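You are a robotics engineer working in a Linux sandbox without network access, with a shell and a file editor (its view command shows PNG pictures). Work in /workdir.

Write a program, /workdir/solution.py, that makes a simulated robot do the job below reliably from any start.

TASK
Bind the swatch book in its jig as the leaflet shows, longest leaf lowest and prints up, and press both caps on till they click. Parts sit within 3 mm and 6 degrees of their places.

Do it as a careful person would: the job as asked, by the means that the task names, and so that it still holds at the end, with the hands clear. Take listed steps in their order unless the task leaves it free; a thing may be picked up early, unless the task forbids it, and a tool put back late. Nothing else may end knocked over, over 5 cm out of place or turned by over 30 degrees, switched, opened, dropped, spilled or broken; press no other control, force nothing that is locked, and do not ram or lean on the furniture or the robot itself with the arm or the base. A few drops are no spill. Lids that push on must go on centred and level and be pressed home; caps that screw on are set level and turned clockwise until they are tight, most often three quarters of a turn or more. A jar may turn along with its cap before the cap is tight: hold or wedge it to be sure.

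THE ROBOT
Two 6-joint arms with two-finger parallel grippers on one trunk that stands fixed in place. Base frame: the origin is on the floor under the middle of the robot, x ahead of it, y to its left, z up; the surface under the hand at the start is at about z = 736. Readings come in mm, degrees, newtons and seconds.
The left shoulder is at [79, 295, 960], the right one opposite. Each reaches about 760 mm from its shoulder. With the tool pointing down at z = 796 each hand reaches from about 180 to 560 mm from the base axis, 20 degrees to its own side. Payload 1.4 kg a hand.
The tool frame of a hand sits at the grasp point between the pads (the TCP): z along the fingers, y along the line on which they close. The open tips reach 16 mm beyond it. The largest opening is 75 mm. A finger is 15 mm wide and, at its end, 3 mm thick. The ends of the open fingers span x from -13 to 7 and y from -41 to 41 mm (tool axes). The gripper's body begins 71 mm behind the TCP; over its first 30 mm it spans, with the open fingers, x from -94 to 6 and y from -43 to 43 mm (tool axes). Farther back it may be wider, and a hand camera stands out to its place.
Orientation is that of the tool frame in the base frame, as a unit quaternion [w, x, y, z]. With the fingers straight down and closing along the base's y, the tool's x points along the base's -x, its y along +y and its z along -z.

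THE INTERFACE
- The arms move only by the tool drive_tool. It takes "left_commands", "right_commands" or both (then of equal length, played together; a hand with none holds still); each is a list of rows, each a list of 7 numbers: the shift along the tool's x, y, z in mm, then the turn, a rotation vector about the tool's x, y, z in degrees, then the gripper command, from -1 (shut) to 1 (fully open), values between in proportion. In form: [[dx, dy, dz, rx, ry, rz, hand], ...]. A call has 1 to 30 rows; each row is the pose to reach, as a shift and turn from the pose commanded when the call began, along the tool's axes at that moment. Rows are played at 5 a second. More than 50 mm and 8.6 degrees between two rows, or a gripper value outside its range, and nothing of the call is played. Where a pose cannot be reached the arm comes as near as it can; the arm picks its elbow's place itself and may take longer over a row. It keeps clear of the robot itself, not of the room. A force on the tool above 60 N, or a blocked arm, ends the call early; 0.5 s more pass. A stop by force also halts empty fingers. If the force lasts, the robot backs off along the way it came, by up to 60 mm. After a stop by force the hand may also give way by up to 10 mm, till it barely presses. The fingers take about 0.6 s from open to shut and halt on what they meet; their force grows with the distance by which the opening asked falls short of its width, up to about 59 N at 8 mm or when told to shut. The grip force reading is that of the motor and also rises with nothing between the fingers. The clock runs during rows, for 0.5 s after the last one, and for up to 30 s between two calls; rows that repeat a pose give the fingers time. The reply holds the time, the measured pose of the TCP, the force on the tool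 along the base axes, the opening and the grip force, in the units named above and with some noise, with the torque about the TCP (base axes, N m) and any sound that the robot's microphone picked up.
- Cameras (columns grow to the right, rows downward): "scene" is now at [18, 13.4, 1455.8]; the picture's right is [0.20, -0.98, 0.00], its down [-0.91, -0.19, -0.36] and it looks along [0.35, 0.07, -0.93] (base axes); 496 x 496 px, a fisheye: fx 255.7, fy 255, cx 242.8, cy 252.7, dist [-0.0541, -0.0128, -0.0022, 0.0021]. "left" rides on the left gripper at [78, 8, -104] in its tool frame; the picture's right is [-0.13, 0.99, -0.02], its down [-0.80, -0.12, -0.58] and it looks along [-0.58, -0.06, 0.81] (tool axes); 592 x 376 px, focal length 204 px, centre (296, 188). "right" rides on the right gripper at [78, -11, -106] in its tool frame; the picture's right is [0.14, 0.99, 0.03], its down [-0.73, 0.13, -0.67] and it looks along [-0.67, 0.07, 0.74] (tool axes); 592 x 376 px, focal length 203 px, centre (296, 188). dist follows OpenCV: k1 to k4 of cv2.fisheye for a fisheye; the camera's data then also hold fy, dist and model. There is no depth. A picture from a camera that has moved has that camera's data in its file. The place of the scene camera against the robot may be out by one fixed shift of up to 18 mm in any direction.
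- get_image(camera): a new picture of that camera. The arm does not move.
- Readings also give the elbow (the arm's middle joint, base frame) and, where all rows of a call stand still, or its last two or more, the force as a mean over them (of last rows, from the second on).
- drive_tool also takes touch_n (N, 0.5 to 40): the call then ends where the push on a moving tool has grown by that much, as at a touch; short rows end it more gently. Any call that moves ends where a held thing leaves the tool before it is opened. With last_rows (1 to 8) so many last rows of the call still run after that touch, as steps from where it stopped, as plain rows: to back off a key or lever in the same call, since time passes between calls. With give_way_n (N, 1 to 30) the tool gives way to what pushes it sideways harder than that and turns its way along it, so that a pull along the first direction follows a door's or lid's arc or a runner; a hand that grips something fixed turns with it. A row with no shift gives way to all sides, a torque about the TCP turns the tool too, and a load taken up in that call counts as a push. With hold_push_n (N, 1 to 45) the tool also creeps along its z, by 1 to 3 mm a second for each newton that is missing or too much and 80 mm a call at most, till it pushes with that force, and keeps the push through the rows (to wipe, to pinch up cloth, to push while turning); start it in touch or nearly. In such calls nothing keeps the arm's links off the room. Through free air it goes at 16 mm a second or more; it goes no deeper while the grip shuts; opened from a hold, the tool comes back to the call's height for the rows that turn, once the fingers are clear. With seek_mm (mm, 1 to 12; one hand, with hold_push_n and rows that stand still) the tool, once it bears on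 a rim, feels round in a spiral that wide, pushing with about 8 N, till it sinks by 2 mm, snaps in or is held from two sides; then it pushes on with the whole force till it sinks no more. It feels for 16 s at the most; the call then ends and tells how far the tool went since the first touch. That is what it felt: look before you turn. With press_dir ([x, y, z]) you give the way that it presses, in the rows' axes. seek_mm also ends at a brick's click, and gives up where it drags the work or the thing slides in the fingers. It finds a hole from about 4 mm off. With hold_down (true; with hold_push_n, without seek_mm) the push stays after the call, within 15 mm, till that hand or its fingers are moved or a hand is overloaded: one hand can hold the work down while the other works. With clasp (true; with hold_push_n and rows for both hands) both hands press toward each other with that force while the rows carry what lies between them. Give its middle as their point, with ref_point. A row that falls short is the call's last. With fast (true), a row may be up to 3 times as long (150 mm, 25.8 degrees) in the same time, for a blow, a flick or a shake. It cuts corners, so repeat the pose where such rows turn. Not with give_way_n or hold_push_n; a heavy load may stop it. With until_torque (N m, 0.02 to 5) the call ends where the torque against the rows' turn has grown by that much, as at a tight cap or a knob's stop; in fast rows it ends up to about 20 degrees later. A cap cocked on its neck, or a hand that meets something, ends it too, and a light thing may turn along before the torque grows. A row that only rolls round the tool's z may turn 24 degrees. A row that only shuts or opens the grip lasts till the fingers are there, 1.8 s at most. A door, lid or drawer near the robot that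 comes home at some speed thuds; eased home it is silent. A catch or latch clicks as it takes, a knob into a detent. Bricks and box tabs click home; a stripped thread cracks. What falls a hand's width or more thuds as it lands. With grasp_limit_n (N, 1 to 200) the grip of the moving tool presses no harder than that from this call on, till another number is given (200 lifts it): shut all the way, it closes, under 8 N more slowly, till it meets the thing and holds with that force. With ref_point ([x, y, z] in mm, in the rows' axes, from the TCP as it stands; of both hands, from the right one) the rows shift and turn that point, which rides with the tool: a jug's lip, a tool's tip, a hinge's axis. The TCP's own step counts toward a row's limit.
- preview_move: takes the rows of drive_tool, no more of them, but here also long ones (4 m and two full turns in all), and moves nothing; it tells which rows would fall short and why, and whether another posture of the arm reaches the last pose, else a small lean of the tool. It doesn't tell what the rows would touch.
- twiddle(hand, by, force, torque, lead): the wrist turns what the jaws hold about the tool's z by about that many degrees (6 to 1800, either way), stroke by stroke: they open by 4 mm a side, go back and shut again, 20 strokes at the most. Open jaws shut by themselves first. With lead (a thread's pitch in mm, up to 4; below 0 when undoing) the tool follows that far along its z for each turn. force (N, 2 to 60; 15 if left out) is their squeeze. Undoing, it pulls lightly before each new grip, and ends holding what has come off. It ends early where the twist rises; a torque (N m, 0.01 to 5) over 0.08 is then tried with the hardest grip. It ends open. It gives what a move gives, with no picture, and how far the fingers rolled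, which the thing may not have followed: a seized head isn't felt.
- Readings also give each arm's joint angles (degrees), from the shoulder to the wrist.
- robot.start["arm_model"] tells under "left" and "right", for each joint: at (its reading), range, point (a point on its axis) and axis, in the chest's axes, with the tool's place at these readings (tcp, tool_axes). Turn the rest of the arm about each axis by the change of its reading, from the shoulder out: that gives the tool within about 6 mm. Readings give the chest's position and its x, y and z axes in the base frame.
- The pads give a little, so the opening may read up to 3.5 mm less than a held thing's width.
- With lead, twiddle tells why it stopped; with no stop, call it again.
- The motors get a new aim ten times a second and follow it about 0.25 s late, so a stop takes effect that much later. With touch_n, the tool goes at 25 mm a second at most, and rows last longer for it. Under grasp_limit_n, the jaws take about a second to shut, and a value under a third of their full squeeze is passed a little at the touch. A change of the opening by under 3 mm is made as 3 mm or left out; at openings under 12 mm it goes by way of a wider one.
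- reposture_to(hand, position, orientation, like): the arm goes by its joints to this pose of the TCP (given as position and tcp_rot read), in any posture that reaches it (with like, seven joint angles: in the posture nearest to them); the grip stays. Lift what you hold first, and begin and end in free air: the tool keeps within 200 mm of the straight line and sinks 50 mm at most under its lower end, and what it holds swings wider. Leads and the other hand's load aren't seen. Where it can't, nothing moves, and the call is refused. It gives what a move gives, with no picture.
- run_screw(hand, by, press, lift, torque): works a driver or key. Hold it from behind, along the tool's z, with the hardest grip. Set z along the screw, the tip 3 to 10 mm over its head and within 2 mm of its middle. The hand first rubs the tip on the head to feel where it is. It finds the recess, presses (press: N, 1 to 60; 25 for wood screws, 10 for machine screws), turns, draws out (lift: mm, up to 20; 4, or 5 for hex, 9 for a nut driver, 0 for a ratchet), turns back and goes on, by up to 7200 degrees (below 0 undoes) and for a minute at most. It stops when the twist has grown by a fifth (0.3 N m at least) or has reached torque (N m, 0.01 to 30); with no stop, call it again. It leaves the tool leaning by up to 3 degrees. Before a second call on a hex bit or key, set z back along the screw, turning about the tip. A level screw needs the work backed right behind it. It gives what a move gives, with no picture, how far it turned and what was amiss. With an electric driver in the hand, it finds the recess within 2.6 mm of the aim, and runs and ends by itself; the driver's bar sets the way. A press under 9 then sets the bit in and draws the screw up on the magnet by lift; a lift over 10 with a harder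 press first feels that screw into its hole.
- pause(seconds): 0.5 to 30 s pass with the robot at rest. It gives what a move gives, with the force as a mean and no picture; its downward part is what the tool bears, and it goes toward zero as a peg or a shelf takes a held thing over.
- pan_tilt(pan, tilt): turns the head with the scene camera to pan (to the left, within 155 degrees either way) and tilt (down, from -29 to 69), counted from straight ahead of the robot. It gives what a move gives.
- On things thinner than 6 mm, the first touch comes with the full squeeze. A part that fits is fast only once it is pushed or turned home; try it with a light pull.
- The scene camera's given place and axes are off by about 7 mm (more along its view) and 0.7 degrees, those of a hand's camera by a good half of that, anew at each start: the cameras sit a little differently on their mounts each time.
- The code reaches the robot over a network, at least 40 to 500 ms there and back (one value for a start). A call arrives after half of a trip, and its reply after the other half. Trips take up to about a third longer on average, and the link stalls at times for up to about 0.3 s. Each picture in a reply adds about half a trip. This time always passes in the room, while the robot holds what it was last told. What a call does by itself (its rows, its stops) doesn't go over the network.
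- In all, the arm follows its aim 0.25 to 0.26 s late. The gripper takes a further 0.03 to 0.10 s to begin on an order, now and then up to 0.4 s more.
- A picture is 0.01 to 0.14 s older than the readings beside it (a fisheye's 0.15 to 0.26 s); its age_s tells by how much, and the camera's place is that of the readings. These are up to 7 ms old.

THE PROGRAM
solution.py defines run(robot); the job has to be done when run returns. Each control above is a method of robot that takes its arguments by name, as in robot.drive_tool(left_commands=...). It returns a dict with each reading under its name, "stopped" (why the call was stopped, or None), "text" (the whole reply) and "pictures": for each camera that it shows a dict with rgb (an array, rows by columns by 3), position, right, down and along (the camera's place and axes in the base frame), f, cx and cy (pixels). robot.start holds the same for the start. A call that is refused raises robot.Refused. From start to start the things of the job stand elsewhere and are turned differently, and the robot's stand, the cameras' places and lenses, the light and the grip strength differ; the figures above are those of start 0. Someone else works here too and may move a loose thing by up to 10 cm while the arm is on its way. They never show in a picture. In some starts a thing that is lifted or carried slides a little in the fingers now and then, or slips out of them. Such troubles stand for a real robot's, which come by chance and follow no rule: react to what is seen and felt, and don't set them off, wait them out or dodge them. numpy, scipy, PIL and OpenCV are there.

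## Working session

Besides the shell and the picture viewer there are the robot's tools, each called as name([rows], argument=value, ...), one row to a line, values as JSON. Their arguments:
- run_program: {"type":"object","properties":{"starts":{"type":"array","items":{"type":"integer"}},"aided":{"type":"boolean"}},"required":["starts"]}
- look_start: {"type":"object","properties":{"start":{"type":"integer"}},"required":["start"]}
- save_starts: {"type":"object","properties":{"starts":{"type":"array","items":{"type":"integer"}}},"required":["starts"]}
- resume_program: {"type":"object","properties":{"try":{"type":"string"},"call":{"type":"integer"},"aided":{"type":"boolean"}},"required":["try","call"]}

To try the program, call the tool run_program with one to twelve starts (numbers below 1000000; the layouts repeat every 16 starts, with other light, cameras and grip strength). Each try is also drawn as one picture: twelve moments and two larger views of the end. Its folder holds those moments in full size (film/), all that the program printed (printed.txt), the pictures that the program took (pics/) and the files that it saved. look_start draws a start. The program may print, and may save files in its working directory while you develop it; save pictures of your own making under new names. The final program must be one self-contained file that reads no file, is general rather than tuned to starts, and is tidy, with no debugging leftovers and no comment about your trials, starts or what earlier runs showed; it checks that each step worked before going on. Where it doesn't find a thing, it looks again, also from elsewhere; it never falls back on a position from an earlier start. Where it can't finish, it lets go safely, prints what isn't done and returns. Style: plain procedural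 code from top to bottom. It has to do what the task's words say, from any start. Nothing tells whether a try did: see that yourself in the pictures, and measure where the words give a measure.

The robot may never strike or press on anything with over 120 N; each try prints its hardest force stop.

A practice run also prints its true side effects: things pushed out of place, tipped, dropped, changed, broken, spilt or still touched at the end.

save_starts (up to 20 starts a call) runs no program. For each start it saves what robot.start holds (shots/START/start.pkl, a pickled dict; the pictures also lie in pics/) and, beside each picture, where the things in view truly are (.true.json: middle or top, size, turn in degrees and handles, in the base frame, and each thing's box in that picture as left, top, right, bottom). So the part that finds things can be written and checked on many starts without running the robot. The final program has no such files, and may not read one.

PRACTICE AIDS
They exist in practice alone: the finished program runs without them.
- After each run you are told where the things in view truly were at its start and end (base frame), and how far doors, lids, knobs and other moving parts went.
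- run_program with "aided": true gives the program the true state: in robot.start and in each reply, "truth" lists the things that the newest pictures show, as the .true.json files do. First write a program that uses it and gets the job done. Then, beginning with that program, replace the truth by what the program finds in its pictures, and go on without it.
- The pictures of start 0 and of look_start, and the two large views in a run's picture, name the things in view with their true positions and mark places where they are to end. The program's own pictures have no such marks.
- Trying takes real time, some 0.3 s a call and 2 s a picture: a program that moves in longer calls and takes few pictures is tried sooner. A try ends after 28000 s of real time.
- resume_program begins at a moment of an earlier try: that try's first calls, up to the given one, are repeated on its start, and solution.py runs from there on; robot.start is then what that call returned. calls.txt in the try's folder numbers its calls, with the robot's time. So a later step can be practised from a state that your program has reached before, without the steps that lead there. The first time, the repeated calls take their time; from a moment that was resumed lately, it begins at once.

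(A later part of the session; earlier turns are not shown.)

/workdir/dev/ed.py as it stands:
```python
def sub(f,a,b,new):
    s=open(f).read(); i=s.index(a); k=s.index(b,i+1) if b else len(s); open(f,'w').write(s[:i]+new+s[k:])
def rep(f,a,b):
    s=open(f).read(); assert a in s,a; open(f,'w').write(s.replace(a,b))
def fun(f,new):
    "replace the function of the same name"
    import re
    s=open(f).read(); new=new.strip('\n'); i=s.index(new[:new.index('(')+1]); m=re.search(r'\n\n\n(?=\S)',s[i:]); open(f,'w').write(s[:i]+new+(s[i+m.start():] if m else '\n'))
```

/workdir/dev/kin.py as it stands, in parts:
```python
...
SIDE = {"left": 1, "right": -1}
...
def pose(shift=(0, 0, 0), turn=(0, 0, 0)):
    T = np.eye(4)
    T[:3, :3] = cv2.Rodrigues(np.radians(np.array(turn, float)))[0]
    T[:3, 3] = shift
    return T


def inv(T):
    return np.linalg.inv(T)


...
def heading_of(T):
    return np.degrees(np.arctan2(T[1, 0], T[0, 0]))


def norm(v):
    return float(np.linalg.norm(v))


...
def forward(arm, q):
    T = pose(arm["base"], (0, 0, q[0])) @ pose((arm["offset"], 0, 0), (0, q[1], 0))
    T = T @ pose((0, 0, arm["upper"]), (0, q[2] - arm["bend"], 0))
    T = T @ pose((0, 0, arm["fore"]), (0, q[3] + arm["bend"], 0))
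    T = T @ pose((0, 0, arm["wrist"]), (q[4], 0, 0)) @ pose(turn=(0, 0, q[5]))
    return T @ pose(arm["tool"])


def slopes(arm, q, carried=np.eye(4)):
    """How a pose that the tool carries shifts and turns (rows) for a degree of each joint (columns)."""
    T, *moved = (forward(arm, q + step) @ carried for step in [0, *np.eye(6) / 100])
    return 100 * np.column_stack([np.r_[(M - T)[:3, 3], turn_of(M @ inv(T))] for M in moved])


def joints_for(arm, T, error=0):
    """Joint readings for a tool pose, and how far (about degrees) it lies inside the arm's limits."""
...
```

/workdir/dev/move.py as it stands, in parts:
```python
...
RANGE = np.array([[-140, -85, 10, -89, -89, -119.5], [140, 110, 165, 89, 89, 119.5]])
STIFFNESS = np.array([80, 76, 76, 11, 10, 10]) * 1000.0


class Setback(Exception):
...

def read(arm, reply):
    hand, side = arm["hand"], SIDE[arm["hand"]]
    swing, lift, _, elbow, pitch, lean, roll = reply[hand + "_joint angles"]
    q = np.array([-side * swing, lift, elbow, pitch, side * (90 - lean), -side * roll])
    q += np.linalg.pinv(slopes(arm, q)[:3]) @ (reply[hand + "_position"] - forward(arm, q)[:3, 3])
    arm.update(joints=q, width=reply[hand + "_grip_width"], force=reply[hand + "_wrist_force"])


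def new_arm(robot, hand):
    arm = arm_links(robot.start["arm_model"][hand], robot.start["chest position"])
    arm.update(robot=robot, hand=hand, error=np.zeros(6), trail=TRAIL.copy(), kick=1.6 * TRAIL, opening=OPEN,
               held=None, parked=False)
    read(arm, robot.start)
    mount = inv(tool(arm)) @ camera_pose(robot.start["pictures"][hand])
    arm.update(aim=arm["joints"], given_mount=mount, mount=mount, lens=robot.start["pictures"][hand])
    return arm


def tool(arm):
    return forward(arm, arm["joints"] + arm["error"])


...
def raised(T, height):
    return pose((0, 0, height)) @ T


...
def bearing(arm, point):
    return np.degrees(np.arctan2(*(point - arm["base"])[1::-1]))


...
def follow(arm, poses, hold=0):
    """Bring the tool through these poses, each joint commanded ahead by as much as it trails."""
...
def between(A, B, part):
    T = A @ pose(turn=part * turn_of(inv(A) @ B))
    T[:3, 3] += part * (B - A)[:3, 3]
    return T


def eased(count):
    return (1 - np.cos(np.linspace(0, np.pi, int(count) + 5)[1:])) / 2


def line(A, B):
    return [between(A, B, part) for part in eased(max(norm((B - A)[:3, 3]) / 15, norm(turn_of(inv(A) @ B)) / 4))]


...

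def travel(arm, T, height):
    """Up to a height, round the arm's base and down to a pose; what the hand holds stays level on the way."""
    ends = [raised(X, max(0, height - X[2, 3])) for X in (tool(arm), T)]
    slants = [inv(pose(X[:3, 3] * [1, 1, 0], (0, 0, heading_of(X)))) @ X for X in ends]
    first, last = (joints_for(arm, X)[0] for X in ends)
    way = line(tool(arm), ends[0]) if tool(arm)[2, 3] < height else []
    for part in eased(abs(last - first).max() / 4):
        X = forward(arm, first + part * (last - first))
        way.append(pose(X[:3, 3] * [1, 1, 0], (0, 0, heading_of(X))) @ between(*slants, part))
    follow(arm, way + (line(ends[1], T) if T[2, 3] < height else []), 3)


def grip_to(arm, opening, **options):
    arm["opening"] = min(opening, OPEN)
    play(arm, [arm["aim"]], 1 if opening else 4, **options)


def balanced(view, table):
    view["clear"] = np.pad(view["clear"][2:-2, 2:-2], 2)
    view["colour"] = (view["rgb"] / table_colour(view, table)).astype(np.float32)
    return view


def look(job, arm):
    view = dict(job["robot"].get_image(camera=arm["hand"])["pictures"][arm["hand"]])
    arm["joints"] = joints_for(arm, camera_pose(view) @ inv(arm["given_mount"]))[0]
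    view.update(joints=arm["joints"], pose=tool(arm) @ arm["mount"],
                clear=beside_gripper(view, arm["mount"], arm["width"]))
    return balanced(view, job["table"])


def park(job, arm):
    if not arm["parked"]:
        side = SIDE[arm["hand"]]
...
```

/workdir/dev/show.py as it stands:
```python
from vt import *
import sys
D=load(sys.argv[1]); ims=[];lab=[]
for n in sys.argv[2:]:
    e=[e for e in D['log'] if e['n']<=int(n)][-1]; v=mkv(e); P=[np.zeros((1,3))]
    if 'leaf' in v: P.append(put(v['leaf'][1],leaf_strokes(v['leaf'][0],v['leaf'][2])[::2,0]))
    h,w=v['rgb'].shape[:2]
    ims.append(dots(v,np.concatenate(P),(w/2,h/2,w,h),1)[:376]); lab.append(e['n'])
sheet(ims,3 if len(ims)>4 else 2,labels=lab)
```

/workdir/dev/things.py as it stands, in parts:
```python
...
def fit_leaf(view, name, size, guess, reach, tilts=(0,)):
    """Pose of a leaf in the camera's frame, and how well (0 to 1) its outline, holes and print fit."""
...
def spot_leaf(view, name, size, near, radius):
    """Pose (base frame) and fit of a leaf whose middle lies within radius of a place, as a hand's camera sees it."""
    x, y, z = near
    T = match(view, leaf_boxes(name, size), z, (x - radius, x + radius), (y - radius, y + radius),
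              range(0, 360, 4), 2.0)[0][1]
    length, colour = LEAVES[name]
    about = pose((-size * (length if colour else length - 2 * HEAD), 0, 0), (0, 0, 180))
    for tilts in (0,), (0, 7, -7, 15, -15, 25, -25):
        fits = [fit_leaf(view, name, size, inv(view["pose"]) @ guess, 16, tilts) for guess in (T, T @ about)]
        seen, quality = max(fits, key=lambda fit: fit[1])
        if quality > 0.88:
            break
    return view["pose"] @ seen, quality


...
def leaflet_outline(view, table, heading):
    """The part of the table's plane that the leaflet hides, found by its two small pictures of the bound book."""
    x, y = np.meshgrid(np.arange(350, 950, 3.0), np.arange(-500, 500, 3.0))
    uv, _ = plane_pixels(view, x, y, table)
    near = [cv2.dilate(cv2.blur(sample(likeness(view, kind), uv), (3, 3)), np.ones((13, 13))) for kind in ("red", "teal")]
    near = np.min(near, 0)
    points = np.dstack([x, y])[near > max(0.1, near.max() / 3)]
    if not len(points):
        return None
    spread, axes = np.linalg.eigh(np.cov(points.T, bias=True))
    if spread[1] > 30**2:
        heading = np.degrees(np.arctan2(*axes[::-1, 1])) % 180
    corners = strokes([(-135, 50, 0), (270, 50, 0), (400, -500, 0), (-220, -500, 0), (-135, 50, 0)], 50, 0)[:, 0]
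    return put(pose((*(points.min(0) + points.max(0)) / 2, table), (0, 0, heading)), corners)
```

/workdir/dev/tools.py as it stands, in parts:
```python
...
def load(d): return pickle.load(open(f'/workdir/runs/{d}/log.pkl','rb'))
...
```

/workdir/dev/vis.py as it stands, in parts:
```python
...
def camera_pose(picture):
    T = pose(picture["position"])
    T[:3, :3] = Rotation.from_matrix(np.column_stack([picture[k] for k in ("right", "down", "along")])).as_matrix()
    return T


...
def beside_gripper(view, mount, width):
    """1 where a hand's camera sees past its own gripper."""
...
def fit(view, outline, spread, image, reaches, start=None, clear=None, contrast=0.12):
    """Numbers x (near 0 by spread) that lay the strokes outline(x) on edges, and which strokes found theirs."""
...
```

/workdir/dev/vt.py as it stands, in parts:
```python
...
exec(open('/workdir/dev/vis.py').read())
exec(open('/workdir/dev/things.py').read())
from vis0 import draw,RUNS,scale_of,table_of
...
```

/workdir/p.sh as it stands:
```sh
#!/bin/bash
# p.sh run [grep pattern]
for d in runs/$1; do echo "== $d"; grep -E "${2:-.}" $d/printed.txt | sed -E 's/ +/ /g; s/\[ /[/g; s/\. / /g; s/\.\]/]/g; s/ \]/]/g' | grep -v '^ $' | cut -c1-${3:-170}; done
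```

View /workdir/start0/pics/000_scene.png

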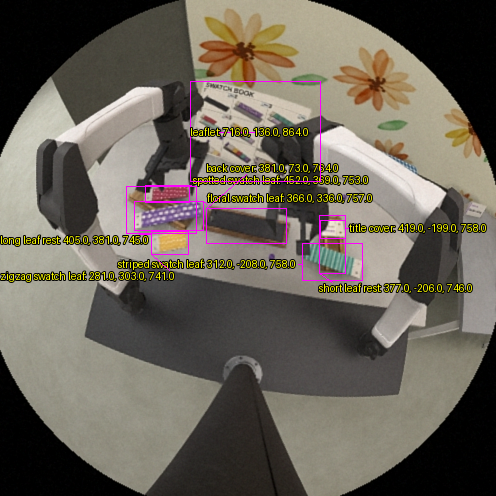

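View /workdir/runs/019_start10/film.png

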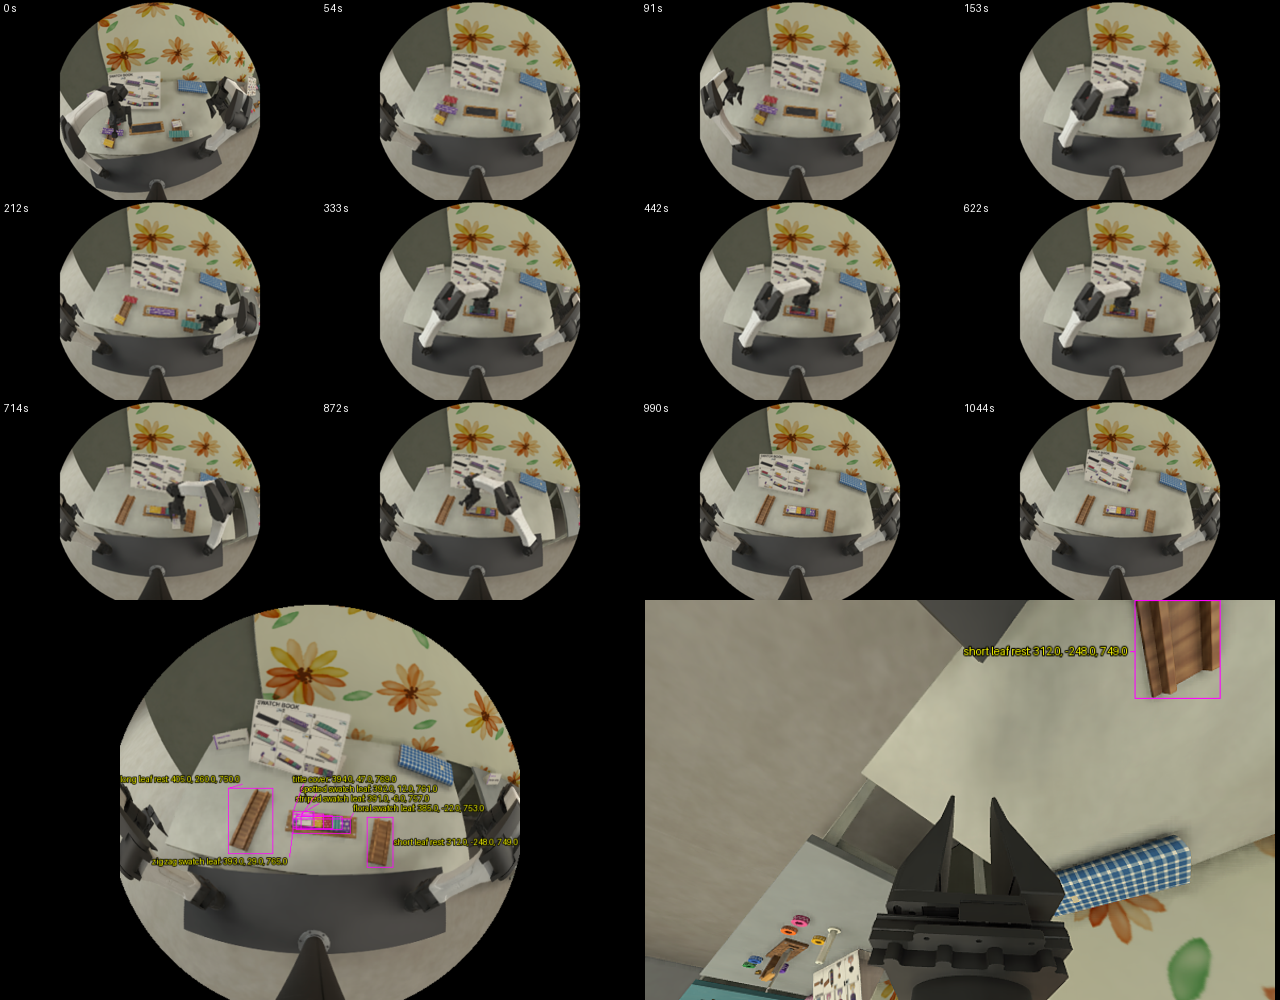

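```bash
cd /workdir && ./p.sh '019_start10' . 190 | tail -n +121; cd dev && python3 show.py 019_start10 255 257 260 327 458 465
```

```text
#356 held [0.3 -0.1 -0.4 -0.1 0.1 -0.3]
#364 found title cover 0.923 [254.5 6.4 745.5 0.3 0.1 113.4]
#370 take left [-42.7 0 11.6 179.3 0 15.7] 1 [250.9 6.6 748.1 -0.1 -0 113.4]
#373 over [0.6 -1.5 -1.3 -0.9 0.1 0.2]
#376 over [0.8 0.4 -0.9 -0.1 -0.1 -0.3]
#378 high 0.933
#379 width 53 0.997 0.997
#381 held [-1.6 -0 -2 0.1 0.9 -0]
#388 hover [-2 -3.3 6.2 -0.9 0.6 0.1] taps 2
#389 hover [-1.8 -2.2 6.3 -0.5 0.7 0] taps 0
#391 entered [0.8 0.8 -2 0.8 -0.4 -0.1]
#394 tips [96.11 -1.1] 0.266
#399 hover [0.3 0.2 4.2 0.2 0.4 -0.2] taps 2
#404 hover [-0.5 -1.8 3.9 -0.8 0.4 0.1] taps 4
#405 hover [-0.7 -1.1 3.6 -0.7 0.5 0.1] taps 0
#407 entered [0.7 0.8 -5.6 0 -0.5 0.1]
#412 tips [96.09 -0.87] 0.113
#412 bound title cover 0.806 1.48 [-0.1 0 1.5 0 -0.5 0.2] [-0.08 -0.05 1.24]
#412 CHECKPOINT 0
#415 scene caps [(0.91, array([444., -364])), (0.9, array([526., -390])), (0.42, array([396., -112])), (0.38, array([358., -50])), (0.37, array([356., -124]))]
#417 found cap 1 [442 -366 739.7 -0.1 -0.1 -0]
#417 plan right [446 -366.7 759.4 -14.4 -164.4 -1.9] [387.2 65.1 802.8 -56.7 -155.7 -7.5] True
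#423 over [0 -4.3 -2.7 0.2 -0.1 -0.3]
#426 over [-2.4 1.4 -3.7 0.1 -0.6 -0.1]
#428 high -1
#430 cap width 15 15
#430 held cap [-1.9 -0.7 17.8 -178.4 0.2 -23.4]
#432 held cap [-1.7 -0.2 18 -178.3 0.2 -24.2]
#442 hover [-0.8 0.1 2.6 -0.3 0.1 0] taps 4 [-1.8 -0.2 18.1 -178.3 0.2 -24.7]
#444 hover [1.3 -2.5 3.7 -1 -0.7 -0.1] taps 1 [-1.8 -0.2 18.1 -178.3 0.2 -24.8]
#446 entered [0.3 -1.5 0.2 -0.7 -0.5 -0.1] [0.07 1.77 0.98 -1 -0.43 0.02]
#453 hover [-2.4 -2.2 3.4 -0.8 0.2 0] taps 4 [-1.7 -0.2 18.1 -178.3 0.2 -24.4]
#456 hover [1.9 -2.5 5.2 -1.1 -1.1 0.1] taps 2 [-1.8 -0.2 18.1 -178.3 0.2 -24.7]
#460 hover [-0.4 -0.6 3.3 -0.8 -1 0.2] taps 3 [-1.5 -0.7 18 -178.4 0.2 -23.6]
#466 hover [-1.5 -4.9 11.1 -1.4 -0.3 0.1] taps 5 [-1.7 -0.2 18 -178.3 0.2 -24.5]
#468 entered [0.9 0.7 -5.5 0.7 -1.3 -0.1] [0.06 1.15 0.51 -0.76 0.41 0.15]
#470 press 6 [-3.8, -3.3, 3.7] [0.9 0.8 -6.7 0.8 -1.1 -0.1] [0.04 0.2 -0.05 -0.13 0.35 0.05] [-1.6 -0.2 17.9 -178.4 0.2 -23.7]
#472 press 10 [2.3, 1.1, 9.1] [0.8 0.8 -6.9 0.8 -1.1 -0] [0.07 0.23 0.07 -0.3 0.52 0.02] [-1.6 -0.2 17.9 178.5 -0.2 23.5]
#474 press 15 [6.9, 4.6, 14.9] [0.9 1 -7 0.6 -1.1 -0.1] [0.03 0.03 0.71 -0.93 0.59 0.02] [-1.6 -0.1 17.8 178.5 -0.2 23.3]
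#475 REPLY ['heard: snap']
#476 press 20 [1.3, 0.3, 19.2] [0.9 0.5 -8 0.7 -1.1 -0] [0.09 0.28 0.73 -1.14 0.67 0.02] [-1.6 -0.1 17.8 178.5 -0.2 23.2]
#478 press 26 [2.3, 2.1, 24.4] [0.9 0.6 -8.1 1.2 -1 -0] [0.14 0.51 0.9 -1.02 0.79 0.07] [-1.6 -0.1 17.8 178.5 -0.2 23.3]
#480 press 32 [-3.8, -3.1, 29.5] [0.8 0.7 -7.9 2 -1 0] [0.17 1.44 0.42 -0.72 0.92 0.05] [-1.7 -0.1 17.9 178.5 -0.2 23.4]
#482 press 38 [5.7, 4.4, 35.9] [0.9 0.7 -7.9 2.2 -0.9 0] [0.18 1.63 0.34 -0.69 1.02 0.1] [-1.7 -0.1 17.9 178.5 -0.2 23.5]
#484 press 45 [-3.1, -2.3, 40.8] [0.9 0.8 -8 2.3 -0.7 0.1] [0.23 1.81 0.33 -0.72 1.15 0.09] [-1.7 -0.1 17.9 178.4 -0.2 23.6]
#488 CHECKPOINT 1
#491 scene caps [(0.98, array([400., 72])), (0.9, array([526., -390])), (0.42, array([396., -112])), (0.41, array([358., -76])), (0.37, array([356., -124]))]
#493 found cap 1 [525.9 -392.8 738.9 -0.2 -0 0]
#493 plan right [527.9 -389.3 758.5 83.3 -144.3 11] [414.4 61.3 802.8 -70.2 -150.6 -9.2] True
#499 over [0.1 -0.4 -1.8 -0.1 -0.4 0]
#501 high 0.769
#503 cap width 15 15
#503 held cap [-0.2 0.6 20.8 178 -0.3 23.4]
#505 held cap [0.6 0.1 20.9 178.1 -0.3 22.6]
#506 REPLY ['the right forearm leant on something, up to 17 N', 'stops so far: 1', 'stopped in row 30 (right hand): the arm was blocked; the commanded pose is now the measured one']
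#506 SETBACK stopped in row 30 (right hand): the arm was blocked; the commanded pose is now the measured one
#507 REPLY ['stops so far: 1']
#508 REPLY ['the right forearm leant on something, up to 8 N', 'stops so far: 1']
#509 REPLY ['stops so far: 1']
#510 found cap 0 [533.9 -375.8 743.2 -0 0 0]
#511 REPLY ['stops so far: 1']
#512 scene caps [(0.98, array([400., 72])), (0.85, array([730., 248])), (0.61, array([692., 302])), (0.42, array([396., -114])), (0.37, array([358., -78]))]
#513 REPLY ['stops so far: 1']
#514 REPLY ['stops so far: 1']
#515 found cap 1 [753.5 242.8 749.3 0.2 -0.3 0]
#516 REPLY ['stops so far: 1']
#517 REPLY ['stops so far: 1']
#518 spots 48
#518 SETBACK out of reach
#519 REPLY ['stops so far: 1']
#520 REPLY ['stops so far: 1']
#521 found cap 0.727 [766.4 233.5 743.9 -0 -0.1 -0]
#522 REPLY ['stops so far: 1']
#523 REPLY ['stops so far: 1']
#524 spots 48
#524 SETBACK out of reach
#525 REPLY ['stops so far: 1']
#526 REPLY ['stops so far: 1']
#527 found cap 0.682 [792.3 234.8 746 0.1 -0.2 0]
#528 REPLY ['stops so far: 1']
#529 REPLY ['stops so far: 1']
#530 spots 48
#530 SETBACK out of reach
Traceback (most recent call last):
 File "solution.py", line 1285, in run
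 try: _run(Spy(robot))
 ~~~~^^^^^^^^^^^^
 File "solution.py", line 1252, in run
 cap_post(job, which)
 ~~~~~~~~^^^^^^^^^^^^
 File "solution.py", line 1239, in cap_post
 raise Setback("gave up")
<run_path>.Setback: gave up
```

View /workdir/pics/a.png

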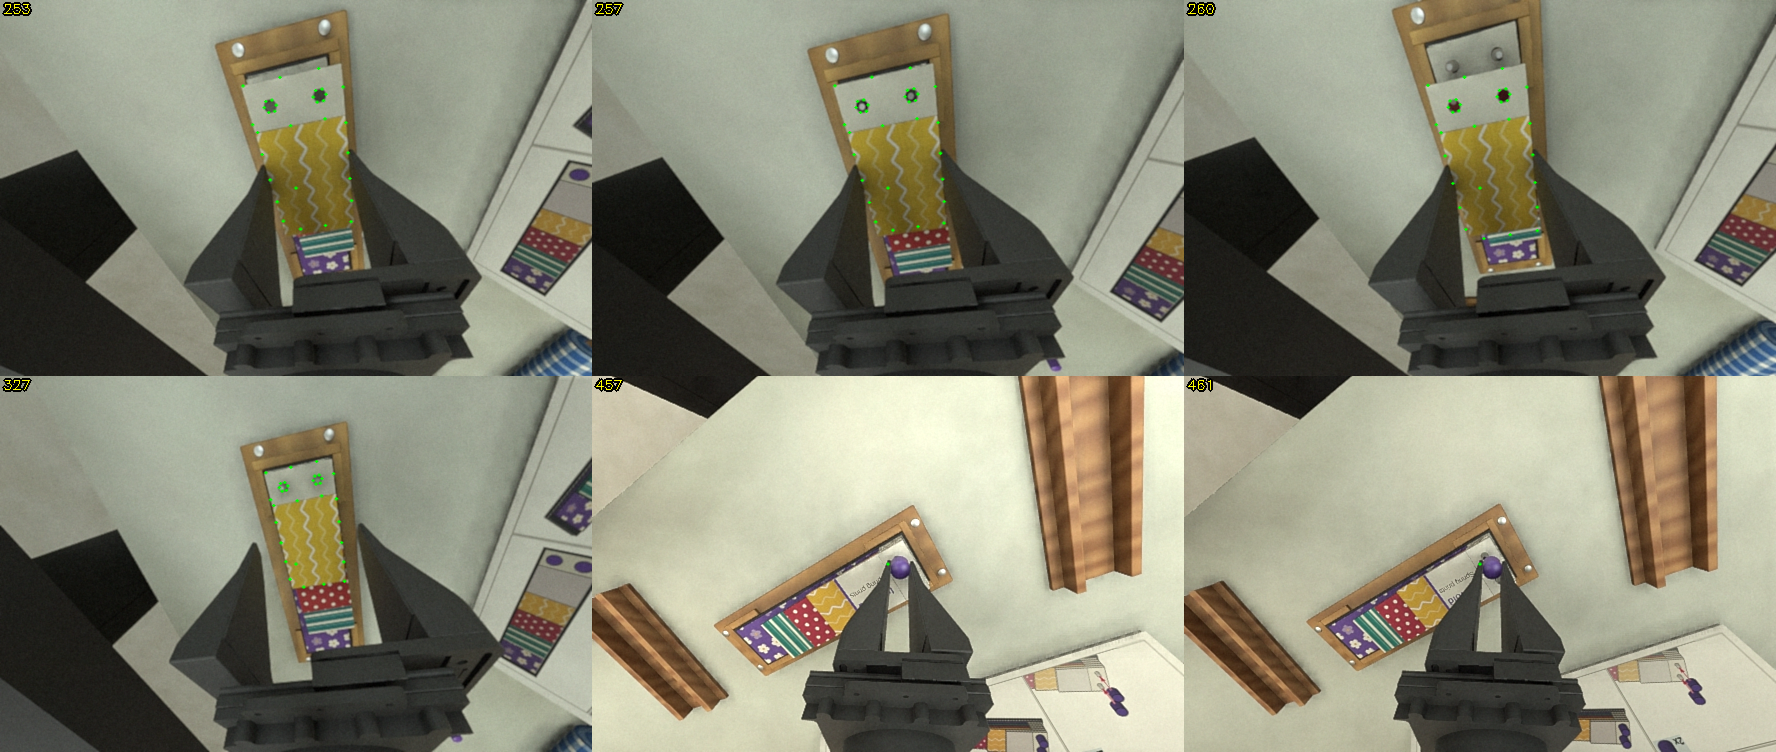

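```bash
cd /workdir/dev && cp -r /workdir/dev /workdir/dev_bak4 && head -c 900 ../runs/019_start10/calls.txt && python3 - <<'P'
from ed import *
# ---- move
fun('move.py','''
def read(arm, reply):
    hand, side = arm["hand"], SIDE[arm["hand"]]
    swing, lift, _, elbow, pitch, lean, roll = reply[hand + "_joint angles"]
    q = np.array([-side * swing, lift, elbow, pitch, side * (90 - lean), -side * roll])
    q += np.linalg.pinv(slopes(arm, q)[:3]) @ (reply[hand + "_position"] - forward(arm, q)[:3, 3])
    arm.update(joints=q, width=reply[hand + "_grip_width"], force=reply[hand + "_wrist_force"])
    arm["clicked"] |= "click" in reply["text"] or "snap" in reply["text"]
''')
rep('move.py','held=None, parked=False)','held=None, parked=False, clicked=False)')
rep('move.py','''STIFFNESS = np.array([80, 76, 76, 11, 10, 10]) * 1000.0
''','''STIFFNESS = np.array([80, 76, 76, 11, 10, 10]) * 1000.0
SWING = 330.0  # this close to its base, a hand swings clear of what stands at the back of the table
''')
fun('move.py','''
def travel(arm, T, height):
    """Up to a height, in toward the arm's base, round it, out and down to a pose. A held thing stays level."""
    def stages(X, far):
        top, out = raised(X, max(0, height - X[2, 3])), (X[:3, 3] - arm["base"]) * [1, 1, 0]
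        return [X, top, pose(far * out * min(0, SWING / norm(out) - 1)) @ top]

    def lines(poses):
        return [X for A, B in zip(poses, poses[1:]) if norm(A - B) > 1 for X in line(A, B)]

    far = abs(bearing(arm, T[:3, 3]) - bearing(arm, tool(arm)[:3, 3])) > 8
    before, after = stages(tool(arm), far), stages(T, far)[::-1]
    slants = [inv(pose(X[:3, 3] * [1, 1, 0], (0, 0, heading_of(X)))) @ X for X in (before[-1], after[0])]
    first, last = (joints_for(arm, X)[0] for X in (before[-1], after[0]))
    arc = []
    for part in eased(abs(last - first).max() / 4):
        X = forward(arm, first + part * (last - first))
        arc.append(pose(X[:3, 3] * [1, 1, 0], (0, 0, heading_of(X))) @ between(*slants, part))
    follow(arm, lines(before) + arc + lines(after), 3)
''')
fun('move.py','''
def look(job, arm):
    reply = job["robot"].get_image(camera=arm["hand"])
    view = dict(reply["pictures"][arm["hand"]])
    read(arm, reply)
    arm["joints"] = joints_for(arm, camera_pose(view) @ inv(arm["given_mount"]))[0]
    view.update(joints=arm["joints"], pose=tool(arm) @ arm["mount"],
                clear=beside_gripper(view, arm["mount"], arm["width"]))
    return balanced(view, job["table"])
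''')
rep('kin.py','''def norm(v):''','''def levelled(T):
    return pose(T[:3, 3], (0, 0, heading_of(T)))


def norm(v):''')
rep('things.py','[(-135, 50, 0), (270, 50, 0), (400, -500, 0), (-220, -500, 0), (-135, 50, 0)]','[(-160, 50, 0), (345, 50, 0), (450, -500, 0), (-240, -500, 0), (-160, 50, 0)]')
rep('things.py','''    for tilts in (0,), (0, 7, -7, 15, -15, 25, -25):
        fits = [fit_leaf(view, name, size, inv(view["pose"]) @ guess, 16, tilts) for guess in (T, T @ about)]
        seen, quality = max(fits, key=lambda fit: fit[1])
        if quality > 0.88:
            break
    return view["pose"] @ seen, quality''','''    seen, quality = None, -9
    for tilts in (0,), (0, 7, -7, 15, -15, 25, -25):
        if quality < 0.88:
            fits = [fit_leaf(view, name, size, inv(view["pose"]) @ guess, 16, tilts) for guess in (T, T @ about)]
            if max(fit[1] for fit in fits) > quality + 0.06:
                seen, quality = max(fits, key=lambda fit: fit[1])
    return view["pose"] @ seen, quality''')
P
python3 - <<'P'
import pickle,sys
sys.path.insert(0,'/workdir/dev')
D=pickle.load(open('/workdir/runs/008_start1/log.pkl','rb'))
e=D['log'][3]; print(e.keys(), e['r'].keys()); print(e['r'].get('text'))
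s=pickle.load(open(__import__('glob').glob('/workdir/shots/*/start.pkl')[0],'rb')); print(s.keys()); print(s['text'][-300:])
P
grep -n "def snap\|get_image" collect1.py exp_base.py | head
```

```text
1 1.3 s pan_tilt
2 7.8 s drive_tool
3 11.7 s drive_tool
4 11.9 s get_image
5 19.1 s drive_tool
6 23.2 s drive_tool
7 23.4 s get_image
8 28.6 s drive_tool
9 28.8 s get_image
10 34.1 s drive_tool
11 34.3 s get_image
12 39.6 s drive_tool
13 39.8 s get_image
14 46.6 s drive_tool
15 46.8 s get_image
16 53.7 s drive_tool
17 60.4 s drive_tool
18 60.6 s get_image
19 65.8 s drive_tool
20 66.0 s get_image
21 71.8 s drive_tool
22 72.0 s get_image
23 76.8 s drive_tool
24 77.0 s get_image
25 81.3 s drive_tool
26 81.5 s get_image
27 83.9 s drive_tool
28 84.1 s get_image
29 91.0 s drive_tool
30 94.9 s drive_tool
31 95.0 s get_image
32 103.0 s drive_tool
33 103.2 s get_image
34 106.1 s drive_tool
35 112.8 s drive_tool
36 118.5 s drive_tool
37 118.7 s get_image
38 121.3 s drive_tool
39 123.4 s drive_tool
40 123.5 s get_image
41 125.8 s drive_tool
42 126.0 s get_image
43 128.4 s drive_tool
44 130.9 s drivdict_keys(['tag', 'cam', 'pic', 'r', 'read', 'aim']) dict_keys(['stopped', 'text', 'time', 'left_position', 'left_tcp_rot', 'left_wrist_force', 'left_mean force', 'left_torque', 'left_grip_width', 'left_finger_force', 'left_joint angles', 'left_elbow', 'right_position', 'right_tcp_rot', 'right_wrist_force', 'right_mean force', 'right_torque', 'right_grip_width', 'right_finger_force', 'right_joint angles', 'right_elbow', "left joints allow a turn about the tool's z of", 'chest position', 'chest axes', 'head pan, tilt'])
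time: 15.1
left_position: [462.0, 127.3, 828.8]
left_tcp_rot: [0.008, 0.675, 0.738, -0.003]
left_wrist_force: [1.9, -1.7, 2.0]
left_mean force: [1.18, -0.29, 2.07]
left_torque: [-0.01, 0.05, 0.01]
left_grip_width: 75.0
left_finger_force: 0.1
left_joint angles: [27.9, 47.3, 0.0, 72.4, 59.5, 89.5, -57.0]
left_elbow: [248.9, 200.0, 1139.0]
right_position: [198.7, -499.6, 959.5]
right_tcp_rot: [-0.012, 0.454, 0.891, 0.002]
right_wrist_force: [3.3, -4.8, 2.1]
right_mean force: [3.73, -5.17, 2.14]
right_torque: [0.01, 0.11, 0.09]
right_grip_width: 75.0
right_finger_force: 0.0
right_joint angles: [-54.8, 4.7, 0.0, 104.6, 72.0, 90.5, -0.8]
right_elbow: [84.0, -334.0, 1222.9]
left joints allow a turn about the tool's z of: [60.0, -180.0]
chest position: [-0.0, -0.0, 960.0]
chest axes: [[1.0, 0.0, 0.0], [0.0, 1.0, 0.0], [0.0, 0.0, 1.0]]
head pan, tilt: [-0.1, 60.1]
dict_keys(['stopped', 'text', 'time', 'left_position', 'left_tcp_rot', 'left_wrist_force', 'left_torque', 'left_grip_width', 'left_finger_force', 'left_joint angles', 'left_elbow', 'right_position', 'right_tcp_rot', 'right_wrist_force', 'right_torque', 'right_grip_width', 'right_finger_force', 'right_joint angles', 'right_elbow', 'chest position', 'chest axes', 'head pan, tilt', 'pictures', 'arm_model'])
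-0.02, 0.04, 0.01]
right_grip_width: 75.0
right_finger_force: 0.1
right_joint angles: [-16.7, 7.3, 0.0, 101.5, 72.2, 90.5, -16.0]
right_elbow: [111.0, -315.2, 1221.8]
chest position: [0.1, 0.1, 960.1]
chest axes: [[1.0, -0.0004, 0.0], [0.0004, 1.0, 0.0], [0.0, 0.0, 1.0]]
head pan, tilt: [27.9, 65.6]
collect1.py:125:    r=G['robot'].get_image(camera=c); note(r)
exp_base.py:43:    r=G['robot'].get_image(camera=c); note(r)
```

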